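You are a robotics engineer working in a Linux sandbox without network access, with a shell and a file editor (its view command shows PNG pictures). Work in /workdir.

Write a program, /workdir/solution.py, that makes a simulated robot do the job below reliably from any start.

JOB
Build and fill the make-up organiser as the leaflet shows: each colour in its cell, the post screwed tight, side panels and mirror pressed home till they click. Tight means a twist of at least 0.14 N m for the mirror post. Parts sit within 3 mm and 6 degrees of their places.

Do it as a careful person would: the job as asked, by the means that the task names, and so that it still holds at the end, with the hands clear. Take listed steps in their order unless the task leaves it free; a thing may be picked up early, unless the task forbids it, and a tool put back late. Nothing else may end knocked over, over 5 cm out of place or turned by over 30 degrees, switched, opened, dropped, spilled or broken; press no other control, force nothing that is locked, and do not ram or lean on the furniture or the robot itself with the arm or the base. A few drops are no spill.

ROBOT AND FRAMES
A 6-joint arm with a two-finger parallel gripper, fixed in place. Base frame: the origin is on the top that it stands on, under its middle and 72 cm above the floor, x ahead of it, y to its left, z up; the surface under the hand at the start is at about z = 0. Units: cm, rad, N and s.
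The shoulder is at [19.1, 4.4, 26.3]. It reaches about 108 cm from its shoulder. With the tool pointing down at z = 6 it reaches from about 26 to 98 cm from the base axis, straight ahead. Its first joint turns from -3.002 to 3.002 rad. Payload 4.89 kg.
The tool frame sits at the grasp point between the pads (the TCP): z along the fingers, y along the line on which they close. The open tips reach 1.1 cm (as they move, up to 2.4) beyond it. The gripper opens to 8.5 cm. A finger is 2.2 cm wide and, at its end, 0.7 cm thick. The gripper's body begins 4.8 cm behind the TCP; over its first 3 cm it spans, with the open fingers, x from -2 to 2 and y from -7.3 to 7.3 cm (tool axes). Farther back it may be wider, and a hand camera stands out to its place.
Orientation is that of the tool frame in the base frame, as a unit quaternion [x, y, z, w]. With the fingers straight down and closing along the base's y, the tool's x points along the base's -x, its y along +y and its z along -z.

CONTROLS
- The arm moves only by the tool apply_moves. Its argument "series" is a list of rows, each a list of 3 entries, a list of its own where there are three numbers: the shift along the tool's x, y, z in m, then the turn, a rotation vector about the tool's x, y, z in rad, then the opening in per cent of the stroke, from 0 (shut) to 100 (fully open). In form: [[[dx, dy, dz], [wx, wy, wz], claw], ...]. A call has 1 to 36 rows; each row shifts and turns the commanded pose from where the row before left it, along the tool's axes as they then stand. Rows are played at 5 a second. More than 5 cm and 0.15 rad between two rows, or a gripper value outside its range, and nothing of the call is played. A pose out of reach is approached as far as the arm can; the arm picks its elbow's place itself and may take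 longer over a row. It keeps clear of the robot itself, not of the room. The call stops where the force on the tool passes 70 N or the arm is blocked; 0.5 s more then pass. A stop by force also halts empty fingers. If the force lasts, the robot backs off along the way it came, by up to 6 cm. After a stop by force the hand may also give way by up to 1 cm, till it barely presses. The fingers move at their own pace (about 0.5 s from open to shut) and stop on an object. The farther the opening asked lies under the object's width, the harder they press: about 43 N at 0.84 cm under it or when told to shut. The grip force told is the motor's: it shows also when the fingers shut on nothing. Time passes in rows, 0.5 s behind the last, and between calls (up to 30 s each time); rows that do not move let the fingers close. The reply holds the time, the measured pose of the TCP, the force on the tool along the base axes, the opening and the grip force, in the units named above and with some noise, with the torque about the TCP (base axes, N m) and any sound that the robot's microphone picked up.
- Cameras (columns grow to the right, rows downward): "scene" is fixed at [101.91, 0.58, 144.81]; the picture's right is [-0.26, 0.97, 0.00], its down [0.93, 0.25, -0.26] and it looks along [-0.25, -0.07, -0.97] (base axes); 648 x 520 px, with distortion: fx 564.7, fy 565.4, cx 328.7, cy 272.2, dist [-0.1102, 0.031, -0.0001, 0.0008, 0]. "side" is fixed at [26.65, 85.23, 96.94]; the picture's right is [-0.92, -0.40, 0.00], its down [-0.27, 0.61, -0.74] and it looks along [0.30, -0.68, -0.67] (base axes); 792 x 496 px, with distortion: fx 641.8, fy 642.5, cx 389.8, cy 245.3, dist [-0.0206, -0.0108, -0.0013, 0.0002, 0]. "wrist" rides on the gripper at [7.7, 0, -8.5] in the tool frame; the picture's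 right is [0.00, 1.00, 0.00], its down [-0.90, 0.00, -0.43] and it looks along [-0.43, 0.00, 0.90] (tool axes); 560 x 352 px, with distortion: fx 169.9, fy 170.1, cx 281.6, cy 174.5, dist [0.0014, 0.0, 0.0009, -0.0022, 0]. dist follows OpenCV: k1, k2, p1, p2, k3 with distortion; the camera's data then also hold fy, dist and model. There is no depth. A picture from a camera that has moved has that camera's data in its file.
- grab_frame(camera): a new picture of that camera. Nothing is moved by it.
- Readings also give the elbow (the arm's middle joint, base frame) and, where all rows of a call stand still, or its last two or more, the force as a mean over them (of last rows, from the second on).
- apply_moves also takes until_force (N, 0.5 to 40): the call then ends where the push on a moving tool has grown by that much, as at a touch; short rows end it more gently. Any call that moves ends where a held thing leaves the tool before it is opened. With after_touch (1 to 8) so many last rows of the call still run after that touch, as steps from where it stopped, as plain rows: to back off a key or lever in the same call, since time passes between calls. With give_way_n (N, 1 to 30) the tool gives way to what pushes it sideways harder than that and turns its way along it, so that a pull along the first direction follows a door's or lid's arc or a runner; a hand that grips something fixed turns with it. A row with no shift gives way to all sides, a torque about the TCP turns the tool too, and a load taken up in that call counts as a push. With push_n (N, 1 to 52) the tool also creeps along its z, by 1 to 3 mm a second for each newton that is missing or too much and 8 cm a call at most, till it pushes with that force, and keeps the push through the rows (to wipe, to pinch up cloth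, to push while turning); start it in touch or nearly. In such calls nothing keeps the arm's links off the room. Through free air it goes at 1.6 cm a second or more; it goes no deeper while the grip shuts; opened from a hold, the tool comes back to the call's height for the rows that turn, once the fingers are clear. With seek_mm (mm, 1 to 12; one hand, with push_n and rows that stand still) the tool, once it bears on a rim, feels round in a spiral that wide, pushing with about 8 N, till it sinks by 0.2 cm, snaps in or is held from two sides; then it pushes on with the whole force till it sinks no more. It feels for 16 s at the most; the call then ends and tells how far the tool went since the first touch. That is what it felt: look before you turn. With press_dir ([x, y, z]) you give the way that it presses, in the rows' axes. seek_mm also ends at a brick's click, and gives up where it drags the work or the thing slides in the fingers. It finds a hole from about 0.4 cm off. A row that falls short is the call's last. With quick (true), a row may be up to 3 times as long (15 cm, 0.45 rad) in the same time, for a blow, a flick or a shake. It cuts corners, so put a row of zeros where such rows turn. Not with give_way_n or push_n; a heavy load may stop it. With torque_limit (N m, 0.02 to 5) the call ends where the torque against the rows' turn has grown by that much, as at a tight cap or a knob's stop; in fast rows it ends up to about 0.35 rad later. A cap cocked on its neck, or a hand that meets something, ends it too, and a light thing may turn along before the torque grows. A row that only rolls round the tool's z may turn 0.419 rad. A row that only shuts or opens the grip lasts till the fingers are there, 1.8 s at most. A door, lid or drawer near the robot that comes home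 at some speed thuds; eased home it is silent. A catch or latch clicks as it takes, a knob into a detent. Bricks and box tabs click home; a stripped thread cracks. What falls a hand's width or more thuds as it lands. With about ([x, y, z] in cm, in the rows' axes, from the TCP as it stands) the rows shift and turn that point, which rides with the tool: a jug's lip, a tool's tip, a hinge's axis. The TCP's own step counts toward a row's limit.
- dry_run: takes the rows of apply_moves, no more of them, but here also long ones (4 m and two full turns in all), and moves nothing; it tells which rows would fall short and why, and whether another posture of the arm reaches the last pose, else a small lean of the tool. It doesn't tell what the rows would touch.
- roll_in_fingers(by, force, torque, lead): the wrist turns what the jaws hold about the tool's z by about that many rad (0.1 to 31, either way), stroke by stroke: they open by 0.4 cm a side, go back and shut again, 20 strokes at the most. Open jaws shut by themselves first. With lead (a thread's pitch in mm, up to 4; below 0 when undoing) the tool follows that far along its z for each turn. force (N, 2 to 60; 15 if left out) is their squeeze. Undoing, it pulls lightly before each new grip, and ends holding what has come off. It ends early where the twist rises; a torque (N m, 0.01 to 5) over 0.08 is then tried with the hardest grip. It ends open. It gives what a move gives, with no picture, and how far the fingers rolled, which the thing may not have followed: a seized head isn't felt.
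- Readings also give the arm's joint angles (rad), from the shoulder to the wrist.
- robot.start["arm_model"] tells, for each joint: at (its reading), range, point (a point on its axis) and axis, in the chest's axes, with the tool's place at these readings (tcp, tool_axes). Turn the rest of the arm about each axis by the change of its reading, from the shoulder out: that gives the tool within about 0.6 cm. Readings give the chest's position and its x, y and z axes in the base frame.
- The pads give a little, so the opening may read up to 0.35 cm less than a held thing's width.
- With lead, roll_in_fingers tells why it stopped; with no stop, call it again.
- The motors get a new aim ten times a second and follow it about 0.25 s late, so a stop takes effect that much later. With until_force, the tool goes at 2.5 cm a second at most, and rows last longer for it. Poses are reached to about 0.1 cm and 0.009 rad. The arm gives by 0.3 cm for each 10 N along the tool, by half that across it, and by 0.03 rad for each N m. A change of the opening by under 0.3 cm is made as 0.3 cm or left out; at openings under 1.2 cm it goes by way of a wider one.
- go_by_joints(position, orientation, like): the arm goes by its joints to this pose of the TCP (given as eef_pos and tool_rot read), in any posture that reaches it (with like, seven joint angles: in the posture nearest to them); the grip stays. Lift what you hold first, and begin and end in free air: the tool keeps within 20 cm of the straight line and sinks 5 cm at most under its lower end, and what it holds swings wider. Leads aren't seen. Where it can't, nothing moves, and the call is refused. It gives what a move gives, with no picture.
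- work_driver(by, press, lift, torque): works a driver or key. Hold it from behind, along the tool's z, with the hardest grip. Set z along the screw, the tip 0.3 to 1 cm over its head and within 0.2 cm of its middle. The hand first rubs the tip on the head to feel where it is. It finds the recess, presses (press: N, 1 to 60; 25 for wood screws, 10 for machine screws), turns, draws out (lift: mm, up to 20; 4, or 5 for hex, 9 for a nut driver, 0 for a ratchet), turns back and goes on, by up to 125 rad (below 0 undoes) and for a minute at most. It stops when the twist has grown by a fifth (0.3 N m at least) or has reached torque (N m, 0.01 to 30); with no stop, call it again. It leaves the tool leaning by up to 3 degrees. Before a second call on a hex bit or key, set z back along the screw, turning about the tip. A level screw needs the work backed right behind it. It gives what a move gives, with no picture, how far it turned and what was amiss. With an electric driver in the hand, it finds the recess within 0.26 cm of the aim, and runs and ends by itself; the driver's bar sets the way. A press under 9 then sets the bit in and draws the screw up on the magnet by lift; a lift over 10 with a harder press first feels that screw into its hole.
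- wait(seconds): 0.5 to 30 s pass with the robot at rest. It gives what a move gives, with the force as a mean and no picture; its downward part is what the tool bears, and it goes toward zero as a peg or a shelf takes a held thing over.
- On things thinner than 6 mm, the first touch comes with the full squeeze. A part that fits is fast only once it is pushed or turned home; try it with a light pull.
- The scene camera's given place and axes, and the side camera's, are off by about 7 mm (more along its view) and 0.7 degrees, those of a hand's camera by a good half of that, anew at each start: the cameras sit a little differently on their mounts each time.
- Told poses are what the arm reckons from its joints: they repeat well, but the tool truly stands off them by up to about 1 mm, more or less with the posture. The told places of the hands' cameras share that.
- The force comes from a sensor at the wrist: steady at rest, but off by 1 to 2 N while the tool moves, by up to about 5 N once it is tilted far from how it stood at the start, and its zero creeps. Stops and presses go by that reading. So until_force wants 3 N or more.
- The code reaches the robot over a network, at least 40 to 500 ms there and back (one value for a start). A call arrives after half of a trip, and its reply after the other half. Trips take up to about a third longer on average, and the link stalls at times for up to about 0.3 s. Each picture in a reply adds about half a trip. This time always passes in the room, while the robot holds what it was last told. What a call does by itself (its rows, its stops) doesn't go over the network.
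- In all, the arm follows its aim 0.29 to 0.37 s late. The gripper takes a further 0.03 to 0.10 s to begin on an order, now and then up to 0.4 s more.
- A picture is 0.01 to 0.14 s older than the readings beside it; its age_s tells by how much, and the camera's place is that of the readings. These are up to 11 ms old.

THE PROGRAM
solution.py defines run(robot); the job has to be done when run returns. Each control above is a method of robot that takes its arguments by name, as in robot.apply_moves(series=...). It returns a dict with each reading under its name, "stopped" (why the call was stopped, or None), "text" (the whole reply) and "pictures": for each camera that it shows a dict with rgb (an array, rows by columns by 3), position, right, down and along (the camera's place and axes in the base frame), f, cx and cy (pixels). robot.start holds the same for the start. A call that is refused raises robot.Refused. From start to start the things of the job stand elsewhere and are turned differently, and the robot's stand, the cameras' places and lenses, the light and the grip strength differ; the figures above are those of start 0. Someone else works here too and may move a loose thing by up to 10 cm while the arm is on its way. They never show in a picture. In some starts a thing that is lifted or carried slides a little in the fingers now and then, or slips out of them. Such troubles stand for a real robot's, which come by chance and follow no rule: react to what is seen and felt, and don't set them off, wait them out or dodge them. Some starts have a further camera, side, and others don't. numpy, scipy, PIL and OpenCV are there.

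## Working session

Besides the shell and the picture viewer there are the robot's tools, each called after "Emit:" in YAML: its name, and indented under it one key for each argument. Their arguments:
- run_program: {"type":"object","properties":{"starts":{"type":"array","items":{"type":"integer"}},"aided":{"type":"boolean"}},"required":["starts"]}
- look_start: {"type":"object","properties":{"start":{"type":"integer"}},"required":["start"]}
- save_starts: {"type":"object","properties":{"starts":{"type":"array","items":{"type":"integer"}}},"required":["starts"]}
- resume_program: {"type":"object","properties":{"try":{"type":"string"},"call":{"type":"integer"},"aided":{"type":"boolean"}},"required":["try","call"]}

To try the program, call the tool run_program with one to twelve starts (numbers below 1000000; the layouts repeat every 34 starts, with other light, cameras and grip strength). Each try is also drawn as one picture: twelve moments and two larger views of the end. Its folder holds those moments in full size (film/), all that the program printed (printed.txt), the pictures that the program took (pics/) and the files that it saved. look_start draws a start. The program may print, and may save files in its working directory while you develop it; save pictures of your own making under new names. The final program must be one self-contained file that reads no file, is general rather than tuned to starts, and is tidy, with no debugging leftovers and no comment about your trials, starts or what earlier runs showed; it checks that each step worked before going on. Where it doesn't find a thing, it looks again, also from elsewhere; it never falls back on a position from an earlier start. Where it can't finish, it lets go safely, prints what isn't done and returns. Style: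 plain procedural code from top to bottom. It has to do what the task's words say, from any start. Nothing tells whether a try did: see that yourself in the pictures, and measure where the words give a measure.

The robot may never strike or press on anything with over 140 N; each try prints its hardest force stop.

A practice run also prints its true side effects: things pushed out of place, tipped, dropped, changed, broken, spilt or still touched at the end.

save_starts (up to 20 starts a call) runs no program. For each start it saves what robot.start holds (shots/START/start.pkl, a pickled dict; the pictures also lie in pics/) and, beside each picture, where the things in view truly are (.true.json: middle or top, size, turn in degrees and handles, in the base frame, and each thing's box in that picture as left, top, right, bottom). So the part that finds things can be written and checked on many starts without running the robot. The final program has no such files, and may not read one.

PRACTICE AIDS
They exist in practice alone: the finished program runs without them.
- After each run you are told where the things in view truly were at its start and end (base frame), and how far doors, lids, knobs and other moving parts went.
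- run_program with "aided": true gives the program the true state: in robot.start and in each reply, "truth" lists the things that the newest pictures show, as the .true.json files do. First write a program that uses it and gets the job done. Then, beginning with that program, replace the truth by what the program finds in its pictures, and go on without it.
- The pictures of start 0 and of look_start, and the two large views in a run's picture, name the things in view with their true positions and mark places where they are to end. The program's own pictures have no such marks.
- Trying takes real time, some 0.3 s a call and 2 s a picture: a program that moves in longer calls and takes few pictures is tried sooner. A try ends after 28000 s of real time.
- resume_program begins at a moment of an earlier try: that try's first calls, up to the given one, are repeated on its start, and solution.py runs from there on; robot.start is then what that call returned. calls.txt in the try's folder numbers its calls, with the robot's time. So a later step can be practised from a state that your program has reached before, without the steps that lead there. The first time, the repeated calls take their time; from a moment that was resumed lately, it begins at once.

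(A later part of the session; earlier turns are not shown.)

```bash
cd /workdir/dev; ls; wc -l src/*.py; cat src/10_geometry.py src/20_parts.py
```

```text
build.py
cal_scene.pkl
col1.py
col2.py
col3.py
core.py
dbg.py
explore1.py
explore2.py
explore3.py
fake.py
geo1.py
geo2.py
geo3.py
geo4.py
geo5.py
geo6.py
geohead.py
log.pkl
log.py
m1.py
mech1.py
mech2.py
replay.py
shapefit.py
showlog.py
src
sub.py
surv1.py
t1.py
t10.py
t2.py
t3.py
t4.py
t5.py
t6.py
t7.py
t8.py
t9.py
vis.py
  186 src/10_geometry.py
   75 src/20_parts.py
  142 src/30_arm.py
  136 src/40_vision.py
  196 src/45_search.py
   94 src/50_plan.py
   88 src/55_grips.py
   71 src/60_survey.py
  988 total
"""Builds and fills the make-up organiser.

Lengths are in cm and angles in rad. A pose is a 4 x 4 matrix; unless said otherwise it is given in
the robot's frame. The organiser's own frame lies under the middle of its base, with x along the
base from the tray to the cup's ring and y towards the back.
"""
from types import SimpleNamespace as Record

import cv2
import numpy as np
from numpy.linalg import inv, norm
from scipy.spatial.transform import Rotation

X, Y, Z = np.eye(3)
QUARTER = np.pi / 2


class Setback(Exception):
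    """A step has gone wrong in a way that may be put right."""


# ---------------------------------------------------------------------------------------------
# Poses and solids

def frame(place=(0, 0, 0), turn=(0, 0, 0)):
    """The pose (or stack of poses) with this place and rotation vector."""
    place, turn = np.broadcast_arrays(np.array(place, float), np.array(turn, float))
    pose = np.zeros(place.shape[:-1] + (4, 4))
    pose[..., :3, :3] = Rotation.from_rotvec(turn.reshape(-1, 3)).as_matrix().reshape(turn.shape + (3,))
    pose[..., :3, 3] = place
    pose[..., 3, 3] = 1
    return pose


def spin(angles):
    """Turns about z."""
    return frame(turn=np.multiply.outer(angles, Z))


def raised(pose, height):
    return frame(np.multiply.outer(height, Z)) @ pose


def twist(pose):
    """Place and rotation vector of a pose, as six numbers."""
    return np.concatenate([pose[..., :3, 3], Rotation.from_matrix(pose[..., :3, :3]).as_rotvec()], -1)


def apply(pose, points):
    return np.asarray(points, float) @ np.swapaxes(pose[..., :3, :3], -1, -2) + pose[..., None, :3, 3]


def place_of(pose, point=(0, 0, 0)):
    return pose[..., :3, :3] @ np.array(point, float) + pose[..., :3, 3]


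def unit(vectors):
    return vectors / (norm(vectors, axis=-1, keepdims=True) + 1e-12)


def box(middle, size, paint=None, turn=(0, 0, 0), sharp=True):
    """A block of this paint. Without paint it is a hole, open towards its z, in the shapes listed before it."""
    return Record(pose=frame(middle, turn), half=np.array(size, float) / 2, round=False, paint=paint, sharp=sharp)


def rod(middle, width, length, paint=None, turn=(0, 0, 0)):
    shape = box(middle, (width, width, length), paint, turn)
    shape.round = True
    return shape


def shape_distance(shape, points):
    """How far points lie outside one shape; negative within it."""
    local = (points - shape.pose[:3, 3]) @ shape.pose[:3, :3]
    over = np.abs(local) - shape.half
    if shape.round:
        over[..., 0] = np.hypot(local[..., 0], local[..., 1]) - shape.half[0]
        over[..., 1] = -np.inf
    if not shape.paint:
        over[..., 2] = -local[..., 2] - shape.half[2]
    return norm(np.maximum(over, 0), axis=-1) + np.minimum(over.max(-1), 0)


def distance(shapes, points):
    """How far points lie outside the solid that the shapes make up."""
    gap = np.full(points.shape[:-1], np.inf)
    for shape in shapes:
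        own = shape_distance(shape, points)
        gap = np.minimum(gap, own) if shape.paint else np.maximum(gap, -own)
    return gap


def first_hit(shapes, eye, rays):
    """The distance at which each ray from the eye meets the solid."""
    near, far = [], []
    for shape in shapes:
        start = (eye - shape.pose[:3, 3]) @ shape.pose[:3, :3]
        way = rays @ shape.pose[:3, :3] + 1e-12
        one, other = (-shape.half - start) / way, (shape.half - start) / way
        low, high = np.minimum(one, other), np.maximum(one, other)
        if shape.round:
            flat = way[:, 0] ** 2 + way[:, 1] ** 2
            middle = -(way[:, :2] @ start[:2]) / flat
            square = middle ** 2 - (start[:2] @ start[:2] - shape.half[0] ** 2) / flat
            root = np.sign(square) * np.sqrt(np.abs(square))
            low[:, :2], high[:, :2] = (middle - root)[:, None], (middle + root)[:, None]
        near.append(low.max(1))
        far.append(high.min(1))
    trials = np.array([a if shape.paint else b for shape, a, b in zip(shapes, near, far)]) + 1e-3
    filled = np.zeros(trials.shape, bool)
    for shape, a, b in zip(shapes, near, far):
        filled[(trials > a) & (trials < b)] = bool(shape.paint)
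    return np.where(filled & (trials > 0), trials, np.inf).min(0)


def spread(half, step):
    count = max(2, round(2 * half / step))
    return ((np.arange(count) + 0.5) / count * 2 - 1) * half


def circle(radius, step):
    angles = spread(np.pi, min(step / radius, 0.4))
    return np.stack([np.cos(angles), np.sin(angles), 0 * angles], 1)


def creases(shapes, step):
    """Points on the solid's outer edges, with the edges' directions."""
    points, ways = [], []
    for shape in shapes:
        half = shape.half
        if shape.round:
            out = circle(half[0], step)
            edges = [(out * half[0] + end * half[2] * Z, out, Z) for end in (-1, 1)]
        else:
            edges = [(np.outer(spread(half @ along, step), along) + half * (a * one + b * other), one, other)
                     for along, one, other in ((X, Y, Z), (Y, Z, X), (Z, X, Y)) for a in (-1, 1) for b in (-1, 1)]
        for edge, one, other in edges:
            filled = sum(distance(shapes, apply(shape.pose, edge + 0.02 * (a * one + b * other))) < 0
                         for a in (-1, 1) for b in (-1, 1))
            outer = (filled == 1) & shape.sharp
            points.append(apply(shape.pose, edge)[outer])
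            ways.append((np.cross(one, other) + 0 * edge)[outer] @ shape.pose[:3, :3].T)
    return np.concatenate(points), np.concatenate(ways)


def outlines(shapes, eye, step):
    """Points on the lines along which the eye grazes the solid's rods, with the lines' directions."""
    points, ways = [np.zeros((0, 3))], [np.zeros((0, 3))]
    for shape in shapes:
        x, y, _ = (eye - shape.pose[:3, 3]) @ shape.pose[:3, :3]
        if shape.round and shape.paint and np.hypot(x, y) > 1.2 * shape.half[0]:
            for side in (-1, 1):
                angle = np.arctan2(y, x) + side * np.arccos(shape.half[0] / np.hypot(x, y))
                out = np.array([np.cos(angle), np.sin(angle), 0])
                line = np.outer(spread(shape.half[2], step), Z) + out * shape.half[0]
                inner, outer = (distance(shapes, apply(shape.pose, line + k * out)) for k in (-0.02, 0.02))
                line = apply(shape.pose, line + 0.005 * out)[(inner < 0) & (outer > 0)]
                points.append(line)
                ways.append(0 * line + shape.pose[:3, 2])
    return np.concatenate(points), np.concatenate(ways)


def skin(shapes, step):
    """Points on the solid's faces, with their outward normals and their paints."""
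    points, normals, paints = [], [], []
    for shape in shapes:
        half = shape.half
        faces = []
        for out, one, other in ((Z, X, Y),) if shape.round else ((Z, X, Y), (X, Y, Z), (Y, Z, X)):
            face = np.array([a * one + b * other
                             for a in spread(half @ one, step) for b in spread(half @ other, step)])
            faces += [(face + end * half * out, 0 * face + end * out) for end in (-1, 1)]
        if shape.round:
            out = circle(half[0], step)
            faces += [(out * half[0] + z * Z, out) for z in spread(half[2], step)]
            faces += [(out * (half[0] - 0.15) + end * half[2] * Z, 0 * out + end * Z) for end in (-1, 1)]
        for face, out in faces:
            face, out = apply(shape.pose, face), out @ shape.pose[:3, :3].T * (1 if shape.paint else -1)
            bare = (distance(shapes, face - 0.01 * out) < 0) & (distance(shapes, face + 0.01 * out) > 0)
            points.append(face[bare])
            normals.append(out[bare])
    points, normals = np.concatenate(points), np.concatenate(normals)
    paints = np.empty(len(points), object)
    for shape in shapes:
        paints[shape_distance(shape, points - 0.01 * normals) < 0] = shape.paint
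    return points, normals, paints


# ---------------------------------------------------------------------------------------------
# The kit. A part's frame lies under the middle of its foot, with z up and x along its length.

FLOOR = 1.4                                  # top of the base plate
TRAY = np.array([-8.1, -1.9, FLOOR])         # middle of the tray's floor
TRAY_RIM = 3.6
STAND = np.array([3.4, -2.6, FLOOR])         # middle of the floor between the side panels
PANEL_FOOT = 0.6                             # bottom of the side panels' slots
ROOF = PANEL_FOOT + 4.8                      # the side panels' shoulders
RING = np.array([11.5, -2.6, FLOOR])
STUD = np.array([-8.1, 4.6, FLOOR])
BOARD = 0.86                                 # thickness of the boards that the kit is laid out on
ROWS = (('red', 'pink', 'orange'), ('blue', 'teal', 'yellow'))      # back row, front row
ACROSS = QUARTER * X                         # turns a rod to lie along y


def holder(seat, size, slot):
    """A slotted block on a board, in which a flat part stands ready."""
    middle, turn = np.split(twist(raised(seat, 0.55)), 2)
    return [box(middle, (*size, 1.1), 'board', turn), box(middle, (*slot, 1.1), None, turn)]


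BASE_SHAPES = [
    box((0, 0, 0.7), (29.6, 13.4, 1.4), 'wood'),
    box(TRAY + 1.1 * Z, (12.4, 8.6, 2.2), 'wood'), box(TRAY + 1.1 * Z, (11, 7.2, 2.2)),
    box(TRAY + 1.1 * Z, (11.7, 0.5, 2.2)),
    *[box(TRAY + (x, 0, 1.1), (0.5, 7.9, 2.2)) for x in (-1.9, 1.9)],
    *[box(STAND + (x, 0, -0.4), (0.7, 5.9, 0.8)) for x in (-3.2, 3.2)],
    box(STAND + (0, 3.06, 0.575), (5.1, 0.5, 1.15), 'wood'),
    rod(RING + 0.3 * Z, 5.8, 0.6, 'wood'), rod(RING + 0.3 * Z, 5.1, 0.6),
    rod(STUD + 0.575 * Z, 0.6, 1.15, 'brass'),
    box((7, 4.15, 1.85), (13.2, 3.5, 0.9), 'purple', sharp=False)]
LONG_SEAT, SHORT_SEATS = frame((0, 11.25, BOARD)), frame([(8.5, 3.75, BOARD), (-8.5, 3.75, BOARD)], QUARTER * Z)
SIDE_SEATS = frame([(-9.04, 0, BOARD), (-4.03, 0, BOARD)], QUARTER * Z)
LEFT_BOARD_SHAPES = [
    box((0, 0, BOARD / 2), (23.9, 27.9, BOARD), 'board'),
    *holder(LONG_SEAT, (13.1, 1.83), (11.7, 0.5)),
    *holder(SHORT_SEATS[0], (9.27, 1.83), (7.9, 0.5)), *holder(SHORT_SEATS[1], (9.27, 1.83), (7.9, 0.5))]
RIGHT_BOARD_SHAPES = [
    box((0, 0, BOARD / 2), (23.9, 27.9, BOARD), 'board'),
    *holder(SIDE_SEATS[0], (7.25, 2.05), (5.9, 0.7)), *holder(SIDE_SEATS[1], (7.25, 2.05), (5.9, 0.7)),
    *[box((x, -9.6, BOARD + 0.38), (0.75, 3.6, 0.76), 'board') for x in (-8.36, -3.75)]]
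LONG_SHAPES = [box((0, 0, 1.5), (11.6, 0.4, 3), 'white'), *[box((x, 0, 2.225), (0.6, 0.4, 1.55)) for x in (-1.9, 1.9)]]
SHORT_SHAPES = [box((0, 0, 1.5), (7.8, 0.4, 3), 'sage'), box((0, 0, 0.775), (0.55, 0.4, 1.55), turn=np.pi * X)]
SIDE_SHAPES = [box((0, 0, 2.4), (5.8, 0.6, 4.8), 'wood'), box((0, 0, 5.3), (2.4, 0.6, 1), 'wood')]
TOP_SHAPES = [box((0, 0, 0.4), (8.8, 5.8, 0.8), 'wood'), *[box((x, 0, 0.4), (0.75, 2.55, 0.8)) for x in (-3.2, 3.2)],
              rod((0, 0, 1.1), 4.8, 0.6, 'wood'), rod((0, 0, 1.1), 4.25, 0.6)]
DRAWER_SHAPES = [box((0, 0, 1.85), (5.6, 5.6, 3.7), 'sage'), box((0, 0, 2), (5.1, 5.1, 3.4)),
                 rod((0, -3.15, 2), 0.6, 0.7, 'brass', ACROSS), rod((0, -4.05, 2), 1.5, 1.1, 'brass', ACROSS)]
CUP_SHAPES = [rod((0, 0, 3.6), 4.8, 7.2, 'white'), rod((0, 0, 3.8), 4.1, 6.8)]
DISH_SHAPES = [rod((0, 0, 0.95), 4, 1.9, 'rose'), rod((0, 0, 1.15), 3.25, 1.5), rod((0, 0, 1.5), 0.6, 2.2, 'rose')]
POST_SHAPES = [rod((0, 0, 0.675), 2.15, 1.35, 'brass'), rod((0, 0, 4.5), 1.15, 6.4, 'brass'),
               rod((0, 0, 8.6), 2.4, 1.8, 'brass'), rod((0, 0, 10.1), 0.55, 1.2, 'brass')]
MIRROR_SHAPES = [rod((0, 0, 1), 1.6, 2, 'brass'), rod((0, 0, 6.55), 9.1, 1, 'brass', ACROSS),
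                 rod((0, -0.48, 6.55), 8.27, 0.04, 'glass', ACROSS)]


def bottle_shapes(colour):
    return [rod((0, 0, 1.7), 3.06, 3.4, colour), rod((0, 0, 5.2), 1.5, 3.6, 'white')]


def new_thing(name, shapes, turns=1, rests=(np.eye(4),), highest_rest=0.0, **more):
    """Something to be seen and kept clear of; its pose is None till it is found.

    It looks the same in so many turns about its z. rests are the tilts in which it may be found.
    """
    points, normals, paints = skin(shapes, 0.6)
    edges = creases(shapes, 0.25)
    low, high = edges[0].min(0), edges[0].max(0)
    return Record(name=name, shapes=shapes, edges=edges, points=points, normals=normals, paints=paints,
                  middle=(low + high) / 2, half=(high - low) / 2, pose=None, rests=rests, highest_rest=highest_rest,
                  radius=norm(edges[0] - (low + high) / 2, axis=1).max() + 0.1,
                  turns=spin(np.arange(turns) * 2 * np.pi / turns), **more)
```

```bash
cd /workdir/dev; cat src/30_arm.py src/40_vision.py
```

```text
# ---------------------------------------------------------------------------------------------
# The arm

STROKE = 8.5
MOST_ELBOW = 2.75                            # folded farther, the arm meets its own body
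DOWN = frame(turn=np.pi * Y)


def read(job, reply):
    job.reply = reply
    job.tool = frame(reply['eef_pos'], Rotation.from_quat(reply['tool_rot']).as_rotvec())
    job.joints = np.array(reply['joint angles'])[job.arm.used]
    job.width = reply['grip_width']
    job.clicked = job.clicked or 'snap' in str(reply.get('heard'))


def arm_model(start):
    model = start['arm_model']
    used = norm(model['axis'], axis=1) > 0.5
    chest = frame(start['chest position'])
    chest[:3, :3] = np.transpose(start['chest axes'])
    tool = frame(model['tcp'], Rotation.from_matrix(np.transpose(model['tool_axes'])).as_rotvec())
    limits = np.array(model['range'])[used].T
    limits[1, 2] = min(limits[1, 2], MOST_ELBOW)
    return Record(used=used, at=np.array(model['at'])[used], limits=limits,
                  points=apply(chest, model['point'])[used], tool=chest @ tool,
                  axes=unit(np.array(model['axis'])[used] @ chest[:3, :3].T))


def posture(arm, joints):
    """The tool's pose and each joint's point and axis, for a stack of joint angles."""
    link, points, axes = np.eye(4), [], []
    for k, (point, axis) in enumerate(zip(arm.points, arm.axes)):
        link = link @ frame(point, np.outer(joints[:, k] - arm.at[k], axis)) @ frame(-point)
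        points.append(place_of(link, point))
        axes.append(link[:, :3, :3] @ axis)
    return link @ arm.tool, np.stack(points, 1), np.stack(axes, 1)


def solve_joints(arm, tools):
    """Joint angles, elbow up, for a stack of tool poses, and which of the poses are within reach."""
    joints = np.tile([0, 0.5, 1.5, 2.2, QUARTER, 0], (len(tools), 1))
    wrists = place_of(tools, -24 * Z) - arm.points[0]
    joints[:, 0] = np.arctan2(wrists[:, 1], wrists[:, 0]) - 0.25
    joints[:, 5] = twist(inv(posture(arm, joints)[0]) @ tools)[:, 5]
    for _ in range(14):
        reached, points, axes = posture(arm, joints)
        miss = np.hstack([(tools - reached)[:, :3, 3] / 30, twist(tools @ inv(reached))[:, 3:]])
        slopes = np.concatenate([np.cross(axes, reached[:, None, :3, 3] - points) / 30, axes], 2)
        step = np.linalg.solve(slopes @ slopes.transpose(0, 2, 1) + 1e-4 * np.eye(6), slopes @ miss[..., None])[..., 0]
        joints += step / np.maximum(1, np.abs(step).max(1, keepdims=True) / 0.5)
        joints[:, 2] = np.maximum(joints[:, 2], 0.2)
    joints[:, 5] = (joints[:, 5] + np.pi) % (2 * np.pi) - np.pi
    inside = ((joints > arm.limits[0] + 0.03) & (joints < arm.limits[1] - 0.03)).all(1)
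    return joints, inside & (norm(miss, axis=1) < 1e-3) & (np.abs(joints[:, 4] - QUARTER) < 1.25)


def tip_length(width):
    """How far the fingertips reach beyond the grasp point at this opening."""
    return np.sqrt(5.75 ** 2 - (width / 2 - 0.55) ** 2) - 3.3


def hand_balls(width):
    """The gripper and its camera as balls (x, y, z, radius) in the tool's frame."""
    half, tip = width / 2, tip_length(width)
    finger = [(x, half + 0.35, tip - 0.35 - 0.6 * k, 0.35) for x in (-0.78, -0.26, 0.26, 0.78) for k in range(6)]
    finger += [(x, half + 0.85, tip - 1.2 - 0.8 * k, 0.57) for x in (-0.45, 0.45) for k in range(4)]
    finger += [(x, half + 0.75, tip - 4.45, 0.65) for x in (-1.35, -0.45, 0.45, 1.35)]
    for x in (-0.7, 0.7):
        finger += [(x, half + 1.5, tip - 4.3, 0.8), (x, half + 2.4, tip - 5.1, 0.85)]
        finger += list(np.linspace((x, half + 2.4, tip - 5.1, 1), (x, 5.6 + half / 7, -6.4 - half / 2, 1), 4)[1:])
        finger += list(np.linspace((x, half + 0.75, tip - 4.45, 1), (x, 1.3, -7.7, 1.3), 4)[1:])
    body = [(x, y, -8.1, 2) for x in (-1.5, 1.5) for y in (-2, 0, 2)] + [(0, 0, z, 4.2) for z in (-12, -15.5, -19)]
    return np.vstack([finger, np.array(finger) * (1, -1, 1, 1), body, (4.5, 0, -12, 2.5), (8.2, 0, -10, 3)])


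def arm_balls(arm, joints):
    """The wrist, forearm and upper arm as balls in the robot's frame, for a stack of joint angles."""
    tools, points, axes = posture(arm, joints)
    upper = points[:, 2] + 14 * axes[:, 2]
    links = ((place_of(tools, -24.2 * Z), points[:, 4], 5.8, 3), (points[:, 4], points[:, 3] + 2 * axes[:, 3], 6, 3),
             (points[:, 3], points[:, 2], 5, 8), (upper, points[:, 1], 7, 7))
    return np.concatenate([np.insert(np.linspace(one, other, count, axis=1), 3, radius, axis=2)
                           for one, other, radius, count in links], 1)


def placed(balls, tools):
    centres = apply(tools, balls[:, :3])
    return np.concatenate([centres, 0 * centres[..., :1] + balls[:, 3:]], -1)


def follow(job, poses, **options):
    """Plays the poses as rows. Returns whether they ended early, at the touch that was asked for."""
    for first in range(0, len(poses), 36):
        some = np.array(poses[first:first + 36])
        steps = twist(inv(np.concatenate([job.aim[None], some[:-1]])) @ some)
        rows = [[(step[:3] / 100).tolist(), step[3:].tolist(), 100 * job.opening / STROKE] for step in steps]
        read(job, job.robot.apply_moves(series=rows, **options))
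        trouble = job.reply['stopped'] or ('out of reach' in job.reply['text'] and 'out of reach')
        job.aim = job.tool if trouble else some[-1]
        if job.held and job.width < job.grip.width / 2:
            job.held.pose, job.held = job.tool @ job.hold, None
            raise Setback('it slipped out of the fingers')
        if trouble and 'as much as was asked' in trouble:
            return True
        if trouble:
            raise Setback(trouble)
    return False


def line(start, goal, step):
    """Poses along the straight way to the goal, at most step apart."""
    move = twist(inv(start) @ goal)
    count = int(max(norm(move[:3]) / step, norm(move[3:]) / 0.14)) + 1
    moves = np.outer(np.arange(1, count + 1) / count, move)
    return start @ frame(moves[:, :3], moves[:, 3:])


def move(job, goal, step=3.0):
    """Goes straight to the goal, and makes up for an aim that has drifted."""
    follow(job, [*line(job.aim, goal, step), goal])
    miss = twist(inv(goal) @ job.tool)
    if norm(miss[:3]) > 0.15 or norm(miss[3:]) > 0.015:
        job.aim = job.tool
        follow(job, line(job.aim, goal, step))


def feel(job, goal, force, step=0.3):
    """Goes straight towards the goal till it meets this force. Returns how far short it stopped."""
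    way = unit((goal - job.aim)[:3, 3])
    if not follow(job, [job.aim, *line(job.aim, goal, step)], until_force=force):
        return 0.0
    short = (goal - job.tool)[:3, 3] @ way
    job.aim = frame(-short * way) @ goal
    return short


def set_fingers(job, opening):
    job.opening = float(np.clip(opening, 0, STROKE))
    follow(job, [job.aim])


# ---------------------------------------------------------------------------------------------
# Pictures, and fitting a thing's edges to them

def new_view(job, camera, picture):
    """A picture with its camera's pose, and the distance at which the robot blocks each pixel."""
    told = frame(picture['position'])
    told[:3, :3] = Rotation.from_matrix(np.transpose([picture[k] for k in ('right', 'down', 'along')])).as_matrix()
    view = Record(camera=camera, told=told, pose=told @ job.mounts[camera], lens=np.array(picture['dist'], float),
                  focal=np.array([picture['f'], picture['fy']]), centre=np.array([picture['cx'], picture['cy']]),
                  soft=cv2.GaussianBlur(picture['rgb'].astype(np.float32), (0, 0), 0.6), tool=job.tool)
    view.tints = np.log(view.soft + 8) @ np.array([[1, 0, 1 / 3], [-1, -1, 1 / 3], [0, 1, 1 / 3]], np.float32)
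    view.glare = np.clip((view.soft.max(2) - 225) / 25, 0, 1)
    height, width = view.soft.shape[:2]
    pixels = np.mgrid[1:width + 1:3, 1:height + 1:3].T.astype(float)
    flat = cv2.undistortPoints(((pixels - view.centre) / view.focal).reshape(-1, 1, 2), np.eye(3), view.lens)
    rays = unit(np.insert(flat[:, 0], 2, 1, axis=1)) @ view.pose[:3, :3].T
    balls = placed(hand_balls(job.width), job.tool)
    balls = balls[:-5] if camera == 'wrist' else np.vstack([balls, arm_balls(job.arm, job.joints[None])[0]])
    towards = balls[:, :3] - view.pose[:3, 3]
    along = rays @ towards.T
    hits = (along > 0) & ((towards ** 2).sum(1) - along ** 2 < (balls[:, 3] + 0.01 * along) ** 2)
    blocked = np.where(hits, along - balls[:, 3] / 2, 1e3).min(1).reshape(pixels.shape[:2])
    view.blocked = blocked.repeat(3, 0).repeat(3, 1)
    return view


def look(job, camera='wrist'):
    return new_view(job, camera, job.robot.grab_frame(camera=camera)['pictures'][camera])


def project(view, points):
    local = (points - view.pose[:3, 3]) @ view.pose[:3, :3]
    depth = np.maximum(local[..., 2], 0.1)
    x, y = local[..., 0] / depth, local[..., 1] / depth
    k1, k2, p1, p2, k3 = view.lens
    square = np.minimum(x * x + y * y, 6)
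    radial = 1 + square * (k1 + square * (k2 + square * k3))
    return np.stack([x * radial + 2 * p1 * x * y + p2 * (square + 2 * x * x),
                     y * radial + 2 * p2 * x * y + p1 * (square + 2 * y * y)], -1) * view.focal + view.centre


def pixels_per_cm(view, point):
    return view.focal[0] / norm(point - view.pose[:3, 3])


def at_pixels(image, pixels):
    column, row = np.moveaxis(np.clip(pixels + 0.5, 0, np.array(image.shape[1::-1]) - 1).astype(int), -1, 0)
    return image[row, column]


def in_sight(view, points, solids):
    """Which points lie in the picture, hidden neither by the robot nor by a (thing, pose) of solids."""
    eye = view.pose[:3, 3]
    pixels = project(view, points)
    far, rays = norm(points - eye, axis=-1), unit(points - eye)
    seen = ((pixels > 4) & (pixels < np.array(view.soft.shape[1::-1]) - 5)).all(-1)
    seen &= far < at_pixels(view.blocked, pixels)
    for thing, pose in solids:
        near = seen & (norm(np.cross(rays, place_of(pose, thing.middle) - eye), axis=1) < thing.radius)
        if near.any():
            seen[near] = first_hit(thing.shapes, place_of(inv(pose), eye), rays[near] @ pose[:3, :3]) > far[near] - 0.2
    return seen


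def seen_edges(view, thing, pose, others):
    """The thing's edge points that the view shows: in its own frame, as pixels, and their normals there."""
    grazed = outlines(thing.shapes, place_of(inv(pose), view.pose[:3, 3]), 0.25)
    points, ways = (np.concatenate(pair) for pair in zip(thing.edges, grazed))
    pixels = project(view, apply(pose, points))
    along = project(view, apply(pose, points + 0.1 * ways)) - pixels
    seen = in_sight(view, apply(pose, points), [(thing, pose)] + others) & (norm(along, axis=1) > 0.08)
    return points[seen], pixels[seen], unit(along[seen]) @ [[0, 1], [-1, 0]]


def find_steps(view, pixels, normals, reach):
    """How far along each normal the colour changes most, and how clear that step is (0 to 1)."""
    shifts = np.arange(-reach - 1, reach + 1.01, 0.5)
    probes = pixels[:, None] + shifts[:, None] * normals[:, None]
    beside = (normals @ [[0, -1], [1, 0]])[:, None]
    colours = sum(cv2.remap(view.soft, (probes + k * beside).astype(np.float32), None, cv2.INTER_CUBIC,
                            borderMode=cv2.BORDER_REPLICATE) for k in (-1, 0, 1)) / 3
    slopes = norm(colours[:, 2:] - colours[:, :-2], axis=2)
    peaks = (slopes[:, 1:-1] >= slopes[:, :-2]) & (slopes[:, 1:-1] > slopes[:, 2:])
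    best = (peaks * slopes[:, 1:-1] * np.exp(-0.85 * (shifts[2:-2] / reach) ** 2)).argmax(1)
    each = np.arange(len(pixels))
    before, top, after = (slopes[each, best + k] for k in (0, 1, 2))
    offsets = shifts[best + 2] + 0.25 * np.clip((before - after) / np.minimum(before - 2 * top + after, -1e-6), -2, 2)
    contrast = top / (colours[each, best + 2].mean(1) + 30)
    return offsets, np.clip((contrast - 0.04) / 0.12, 0, 1) * peaks[each, best]


def fit(views, thing, pose, slack, reaches, others=(), pivot=None, mount=None):
    """Moves the pose till the thing's edges lie on those in the views.

    slack says how far it may be off along and about the pivot's axes (its own, if none is given),
    reaches how far edges are looked for in each round. A camera's mount, if given, is corrected
    along with it. Returns the pose and the share of the edges in sight that were matched.
    """
    first = pivot = pose if pivot is None else pivot
    offset, share = inv(pivot) @ pose, 0.0
    stiffness = 1 / np.concatenate([slack, [1, 1, 1, 0.05, 0.05, 0.05]]) ** 2
    for reach in reaches:
        found = []
        for view in views:
            points, pixels, normals = seen_edges(view, thing, pose, list(others))
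            if len(points):
                world = apply(pose, points)
                span = int(np.clip(reach * pixels_per_cm(view, world.mean(0)) + 0.5, 2, 12))
                offsets, weights = find_steps(view, pixels, normals, span)
                pulls = np.stack([((project(view, world + 0.01 * axis) - pixels) * normals).sum(1) / 0.01
                                  for axis in (X, Y, Z)], 1)
                own, seen = pulls @ pivot[:3, :3], -pulls @ view.pose[:3, :3] * (mount is not None)
                slopes = np.hstack([own, np.cross(apply(offset, points), own),
                                    seen, np.cross(apply(inv(view.pose), world), seen)])
                found.append((slopes, offsets, weights, 0 * weights + span / 4))
        if not found:
            return pose, 0.0
        slopes, offsets, weights, scatter = (np.concatenate(column) for column in zip(*found))
        drift = np.concatenate([twist(inv(first) @ pivot), np.zeros(6)])
        step = np.zeros(12)
        for tolerance in np.outer([2, 1.4, 1, 1, 1], scatter):
            trust = weights / (1 + ((offsets - slopes @ step) / tolerance) ** 2) ** 2
            step = np.linalg.solve(slopes.T @ (slopes * trust[:, None]) + np.diag(stiffness),
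                                   slopes.T @ (offsets * trust) - stiffness * drift)
        pivot = pivot @ frame(step[:3], step[3:6])
        pose = pivot @ offset
        facing = unit(slopes[:, :3] @ pivot[:3, :3].T)[:, :2]
        matched = facing.T @ (facing * (weights * (np.abs(offsets - slopes @ step) < 0.7))[:, None])
        share = np.sqrt(max(np.linalg.det(matched), 0) / np.linalg.det(facing.T @ facing + 3 * np.eye(2)))
        if mount is not None:
            mount[:] = mount @ frame(step[6:9], step[9:])
            for view in views:
                view.pose = view.told @ mount
    return pose, share
```

```bash
cd /workdir/dev; cat src/45_search.py src/50_plan.py
```

```text
# ---------------------------------------------------------------------------------------------
# Searching for a thing by its colours and edges

# A tint is log(red / green), log(blue / green) and the mean log brightness, less those of the base's wood.
# Each paint has a tint in light and one in shade, a scatter about them, and a range of brightness.
PAINTS = dict(
    wood=((0, 0), (0.11, -0.2), 0.04, -1.1, 0.4), board=((0.055, 0.015), (0.13, -0.12), 0.045, -1.1, 0.2),
    white=((-0.14, 0.3), (-0.05, 0.18), 0.07, -0.6, 1), sage=((-0.34, 0.2), (-0.19, 0.11), 0.07, -1.1, 0.3),
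    purple=((0.08, 0.42), (0.13, 0.36), 0.09, -1.1, -0.2), rose=((0.06, 0.27), (0.18, 0.23), 0.055, -0.7, 0.4),
    brass=((0.07, -0.28), (0.28, -0.85), 0.1, -1.5, -0.3), red=((0.6, 0.15), (1.1, 0.2), 0.16, -1.6, -0.4),
    pink=((0.22, 0.42), (0.38, 0.36), 0.1, -0.7, 0.4), orange=((0.38, -0.25), (0.55, -0.55), 0.15, -1.2, 0),
    blue=((-0.2, 0.6), (-0.55, 1), 0.16, -1.3, 0), teal=((-0.55, 0.22), (-1.1, 0.3), 0.12, -1.3, 0),
    yellow=((0.02, -0.42), (0.06, -1.1), 0.13, -0.8, 0.3), glass=None)
FOUND, SURE = 0.17, 0.28                     # merits of a fit that will do, and that needs no further search
WAYS = unit(np.vstack([spin(np.arange(8) * np.pi / 8)[:, :3, 0], spin(np.arange(8) * np.pi / 4)[:, :3, 0] + Z, Z]))


def likeness(job, view, pixels, paint):
    """How much the pixels look like the paint (0 to 1)."""
    if paint == 'glass':
        return 1 - likeness(job, view, pixels, 'brass')
    wood, doubt = job.balances[view.camera]
    light, shade, scatter, darkest, brightest = (np.array(value) for value in PAINTS[paint])
    tints = at_pixels(view.tints, pixels) - wood
    hue, way = tints[..., :2] - light, shade - light
    hue -= np.clip(hue @ way / (way @ way), 0, 1)[..., None] * way
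    excess = tints[..., 2] - np.clip(tints[..., 2], darkest, brightest)
    scatter = scatter + doubt + 0.1 * at_pixels(view.glare, pixels)
    return 1 / (1 + ((hue ** 2).sum(-1) / scatter ** 2 + (excess / 0.2) ** 2) ** 2)


def seen_skin(view, thing, pose, others):
    """The pixels and paints of the thing's skin in the view."""
    points, normals = apply(pose, thing.points), thing.normals @ pose[:3, :3].T
    seen = (unit(view.pose[:3, 3] - points) * normals).sum(1) > 0.25
    seen[seen] = in_sight(view, points[seen], [(thing, pose)] + others)
    return project(view, points[seen]), thing.paints[seen]


def balance(job, views):
    """Takes the base's wood as the measure of a camera's colours."""
    base, tints = job.things['base'], []
    for view in views:
        pixels, paints = seen_skin(view, base, base.pose, standing(job, base))
        tints.append(at_pixels(view.tints, pixels[(paints == 'wood') & (at_pixels(view.glare, pixels) < 0.9)]))
    tints = np.concatenate(tints)
    job.balances[views[0].camera] = np.median(tints[tints[:, 2] > np.quantile(tints[:, 2], 0.25)], axis=0), 0


def agreement(job, views, thing, pose, others):
    """The share of the thing's skin in sight that shows its paint, and how many points are in sight."""
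    sums, counts = np.zeros((2, len(PAINTS)))
    for view in views:
        pixels, paints = seen_skin(view, thing, pose, others)
        for k, paint in enumerate(PAINTS):
            if paint in paints:
                sums[k] += likeness(job, view, pixels[paints == paint], paint).sum()
                counts[k] += (paints == paint).sum()
    return (sums / np.sqrt(counts + 2)).sum() / (np.sqrt(counts).sum() + 0.5), counts.sum()


def edge_map(view, blur):
    """Each pixel's edge as a complex number: its strength, at twice its angle."""
    shades = view.soft / (cv2.blur(view.soft.mean(2), (3, 3))[..., None] + 30)
    down, right = np.gradient(shades, axis=(0, 1))
    edges = -((right + 1j * down) ** 2).sum(2)
    edges *= np.clip((np.sqrt(np.abs(edges)) - 0.04) / 0.12, 0, 1) / (np.abs(edges) + 1e-9)
    edges = cv2.GaussianBlur(np.dstack([edges.real, edges.imag]), (0, 0), blur) @ [1, 1j] * max(1, 0.8 * blur)
    return edges / np.maximum(np.abs(edges), 1)


def clues(job, views, grid, step, paints):
    """For each point of the grid: how much the views show an edge along each of WAYS, and each paint."""
    sums, weights = np.zeros((len(WAYS) + len(paints),) + grid.shape[:3], np.float32), 0.3
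    for view in views:
        scale, pixels = step * pixels_per_cm(view, grid.mean((0, 1, 2))), project(view, grid)
        weight = in_sight(view, grid, []) * np.float32(min(1, scale / 2.5))
        edges = (at_pixels(edge_map(view, max(0.7, 0.5 * scale)), pixels).conj() * weight).astype(np.complex64)
        slopes = np.array(np.gradient(pixels @ [1, 1j], axis=(2, 1, 0)), np.complex64)
        for k, way in enumerate(WAYS.astype(np.complex64)):
            along = np.tensordot(way, slopes, 1) + 1e-6
            sums[k] += (edges * along / along.conj()).real
        for k, paint in enumerate(paints):
            sums[len(WAYS) + k] += weight * likeness(job, view, pixels, paint)
        weights = weights + weight
    return np.maximum(sums / weights, 0)


def candidates(job, views, thing, centre, reach, count):
    """The likeliest poses in which the thing could rest within reach of the centre."""
    step = max(0.5, thing.radius / 14, reach / 50)
    rim, levels = int(thing.radius / step) + 1, int(thing.highest_rest / step) + 1
    tall = max(np.ptp(apply(rest, thing.points)[:, 2]) for rest in thing.rests) + 0.6
    side = np.arange(-int(reach / step) - rim, int(reach / step) + rim + 1)
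    z, y, x = np.meshgrid(np.arange(levels + int(tall / step) + 2), side, side, indexing='ij')
    grid = np.stack([x, y, z], -1) * step + centre * (1, 1, 0)
    paints = [paint for paint in PAINTS if paint in thing.paints and paint != 'glass']
    filled = solid_gaps(grid, standing(job, thing)) < 0.1
    barred = solid_gaps(grid, [(zone, zone.pose) for zone in job.zones.values()]) < 0.1
    signs = (clues(job, views, grid, step, paints) * ~(filled | barred)).ravel()
    ground = cv2.dilate((grid[..., 2] * filled).max(0), np.ones((rim, rim)))
    allowed = ((grid[..., 2] < ground + 0.8) & (np.maximum(np.abs(x), np.abs(y)) * step < reach))[:levels].ravel()
    strides = np.array([1, len(side), len(side) ** 2, z.size])
    first = rim * (1 + len(side))

    def mean_sign(points, channels):
        cells = np.column_stack([np.round(points / step).astype(int), channels]) @ strides + first
        total = np.zeros(len(allowed) - 2 * first, np.float32)
        for cell in np.unique(cells):
            total += signs[cell:cell + len(total)]
        return total / len(np.unique(cells))

    found = []
    for rest in thing.rests:
        sweep = 2 * np.pi / (len(thing.turns) if abs(rest[2, 2]) > 0.99 else 1)
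        for turned in spin(np.arange(0, sweep, 1.2 * step / thing.radius)) @ rest:
            pose = turned @ frame(-thing.middle)
            pose = raised(pose, -apply(pose, thing.edges[0])[:, 2].min())
            points, ways = (some[::len(some) // 70 + 1] for some in thing.edges)
            score = 0.15 + mean_sign(apply(pose, points), np.abs(ways @ pose[:3, :3].T @ WAYS.T).argmax(1))
            for k, paint in enumerate(paints):
                points = thing.points[(thing.paints == paint) & (thing.normals @ pose[2, :3] > -0.3)]
                if len(points):
                    sample = apply(pose, points[np.linspace(0, len(points) - 1, 24).astype(int)])
                    score *= (0.1 + mean_sign(sample, [len(WAYS) + k] * 24)) ** (1 / len(paints))
            best = (score * allowed[first:-first]).argmax()
            found.append((score[best], frame(grid.reshape(-1, 3)[best + first]) @ pose))
    poses = []
    for _, pose in sorted(found, key=lambda pair: -pair[0]):
        if len(poses) < count and all(np.max(misplacement(thing, pose, other) / (3 * step, 0.4)) > 1 for other in poses):
            poses.append(pose)
    return poses


def misplacement(thing, pose, goal):
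    """How far, and by what angle, a thing at this pose is from the goal, or from what looks the same."""
    angle = norm(twist(inv(goal @ thing.turns) @ pose)[:, 3:], axis=1).min()
    if len(thing.turns) > 2:
        angle = np.arccos(np.clip(pose[:3, 2] @ goal[:3, 2], -1, 1))
    return np.array([norm(place_of(pose, thing.middle) - place_of(goal, thing.middle)), angle])


def unclaimed(view, solids, centre, reach):
    """The view, blind along the edges that the solids near the centre account for."""
    claimed = np.zeros(view.blocked.shape, np.uint8)
    solids = [(thing, pose) for thing, pose in solids if norm(pose[:2, 3] - centre[:2]) < reach + thing.radius + 8]
    for thing, pose in solids:
        column, row = np.round(seen_edges(view, thing, pose, solids)[1]).astype(int).T
        claimed[row, column] = 1
    size = 5 if pixels_per_cm(view, centre) > 5 else 3
    claimed = cv2.dilate(claimed, cv2.getStructuringElement(cv2.MORPH_ELLIPSE, (size, size)))
    return Record(**dict(vars(view), blocked=view.blocked * (1 - claimed)))


def settled(views, thing, pose, others):
    """Fits a thing at rest from this pose on: level if it nearly is, and then on the table or a board if nearly so."""
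    centred = frame(thing.middle)
    slack = [1, 1, 1, 0.2, 0.2, 0.2] if len(thing.rests) > 1 else [2, 2, 0.01, 0.001, 0.001, 0.2]
    pose, _ = fit(views, thing, pose, slack, (0.9, 0.6, 0.3, 0.15), others, pose @ centred)
    if len(thing.turns) > 2 and abs(pose[2, 2]) < 0.99:
        pose = pose @ spin(-np.arctan2(pose[2, 0], pose[2, 1]))
    up = pose[2, :3]
    if np.sort(np.abs(up))[1] < 0.07:
        pose = pose @ centred @ frame(turn=np.cross(np.round(up), up)) @ inv(centred)
        foot = apply(pose, thing.edges[0])[:, 2].min()
        sink = min((foot, foot - BOARD), key=abs)
        pose = raised(pose, -sink * (abs(sink) < 0.25))
        slack = [1, 1, 0.003 if abs(sink) < 0.25 else 1, 0.001, 0.001, 0.1]
        pose, _ = fit(views, thing, pose, slack, (0.3, 0.15), others, frame(place_of(pose, thing.middle)))
    return pose


def merit(job, views, thing, pose, others):
    """How well the thing at this pose shows in the views (0 to 1); less if it floats, or is sunk in another."""
    points = apply(pose, thing.points)
    gap = np.minimum(solid_gaps(points, others), points[:, 2]).min()
    sunk = np.mean(solid_gaps(apply(pose, thing.points - 0.15 * thing.normals), others) < 0)
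    share = fit(views, thing, pose, np.full(6, 1e-4), [0], others)[1]
    return share * agreement(job, views, thing, pose, others)[0] * (1 if gap < 0.5 else 0.6) * max(0, 1 - 2 * sunk)


def find(job, views, thing, centre, reach, likely=()):
    """Looks for the thing at the likely poses, then within reach of the centre. Returns whether it is found."""
    others = standing(job, thing) + in_hand(job)
    bare = [unclaimed(view, others, centre, reach) for view in views]
    poses = [settled(views, thing, pose, others) for pose in likely]
    merits = [merit(job, bare, thing, pose, others) for pose in poses]
    if max(merits, default=0) < SURE:
        poses += [settled(views, thing, pose, others) for pose in candidates(job, bare, thing, centre, reach, 8)]
        merits += [merit(job, bare, thing, pose, others) for pose in poses[len(merits):]]
    thing.merit = max(merits)
    if thing.merit > FOUND:
        thing.pose = poses[np.argmax(merits)]
    return thing.merit > FOUND


# ---------------------------------------------------------------------------------------------
# Keeping clear

def standing(job, but=None):
    """(thing, pose) of everything that has been found and isn't in the hand."""
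    return [(thing, thing.pose) for thing in job.things.values()
            if thing.pose is not None and thing is not but and thing is not job.held]


def in_hand(job):
    return [(job.held, job.tool @ job.hold)] if job.held else []


def obstacles(job, but=None):
    return standing(job, but) + [(zone, zone.pose) for zone in job.zones.values()]


def solid_gaps(points, solids, margin=1.0):
    """How far points lie from the nearest solid, as far as that is within the margin."""
    least = np.full(points.shape[:-1], np.inf)
    for thing, pose in solids:
        local = apply(inv(pose), points)
        near = (np.abs(local - thing.middle) - thing.half).max(-1) < margin
        least[near] = np.minimum(least[near], distance(thing.shapes, local[near]))
    return least


def gaps(balls, solids):
    """How near each set of balls comes to the table or to one of the solids, up to 2 cm."""
    centres, radii = balls[..., :3], balls[..., 3]
    return (np.minimum(solid_gaps(centres, solids, radii + 2), centres[..., 2]) - radii).min(-1, initial=2)


def room(job, tools, balls, solids):
    """The gap left by the hand and the arm at each tool pose (below 0 if out of reach), and the joint angles."""
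    gap, joints = gaps(placed(balls, tools), solids), np.zeros((len(tools), 6))
    free = gap > 0
    if free.any():
        joints[free], reached = solve_joints(job.arm, tools[free])
        arm_gap = gaps(arm_balls(job.arm, joints[free]), solids) - 0.5
        gap[free] = np.where(reached, np.minimum(gap[free], arm_gap), -1)
    return gap, joints


def moving_balls(job):
    balls = hand_balls(max(job.width, job.opening))
    if job.held is None:
        return balls
    return np.vstack([balls, np.insert(apply(job.hold, job.held.points[::2]), 3, 0.3, axis=1)])


def hoisted(job, pose, height):
    """The joint angles that bring the pose up to this height, drawn in as far as the reach asks."""
    inward = unit((job.arm.points[0] - pose[:3, 3]) * (1, 1, 0))
    poses = frame(np.outer(np.arange(0, 16, 0.5), inward)) @ raised(pose, max(0, height - pose[2, 3]))
    joints, reached = solve_joints(job.arm, poses)
    return joints[reached.argmax()]


def travel(job, goal):
    """Goes up, across and down to the goal, no higher than it takes to clear everything."""
    balls, solids = moving_balls(job), obstacles(job)
    for height in np.arange(min(job.aim[2, 3], goal[2, 3]), 45, 2):
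        ends = np.array([hoisted(job, pose, height) for pose in (job.aim, goal)])
        fine = posture(job.arm, np.linspace(*ends, 20))[0]
        steps = twist(inv(fine[:-1]) @ fine[1:])
        count = int(20 * max(norm(steps[:, :3], axis=1).max() / 4, norm(steps[:, 3:], axis=1).max() / 0.14)) + 1
        joints = np.linspace(*ends, 3 * count + 1)
        path = posture(job.arm, joints)[0]
        if min(gaps(placed(balls, path), solids).min(), gaps(arm_balls(job.arm, joints), solids).min()) > 1.5:
            break
    rise = line(job.aim, path[0], 3) if height > job.aim[2, 3] else path[:0]
    fall = line(path[-1], goal, 3) if height > goal[2, 3] else line(path[-4], goal, 4.5)
    across = path[3::3] if height > goal[2, 3] else path[3:-1:3]
    follow(job, [*rise, *across, *fall, goal])


def vantage(job, point, far, heading, pitch=0.0):
    """A free pose from which the hand's camera sees the point from this far, turned and pitched about as asked."""
    turns, pitches = (each.ravel() for each in np.meshgrid(np.arange(-6, 6) * np.pi / 6, np.arange(-4, 5) / 4))
    tools = frame(point) @ spin(heading + turns) @ DOWN @ frame(turn=np.outer(pitches, Y))
    tools = tools @ frame((0.14 * far - 7.7, 0, 8.5 - far))
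    free = room(job, tools, moving_balls(job), obstacles(job))[0] > 1
    if not free.any():
        if far > 60:
            raise Setback('there is no place to look from')
        return vantage(job, point, far + 5, heading, pitch)
    return tools[free][(0.4 * np.abs(turns) + np.abs(pitches - pitch))[free].argmin()]


def heading_of(pose):
    return np.arctan2(pose[1, 0], pose[0, 0])
```

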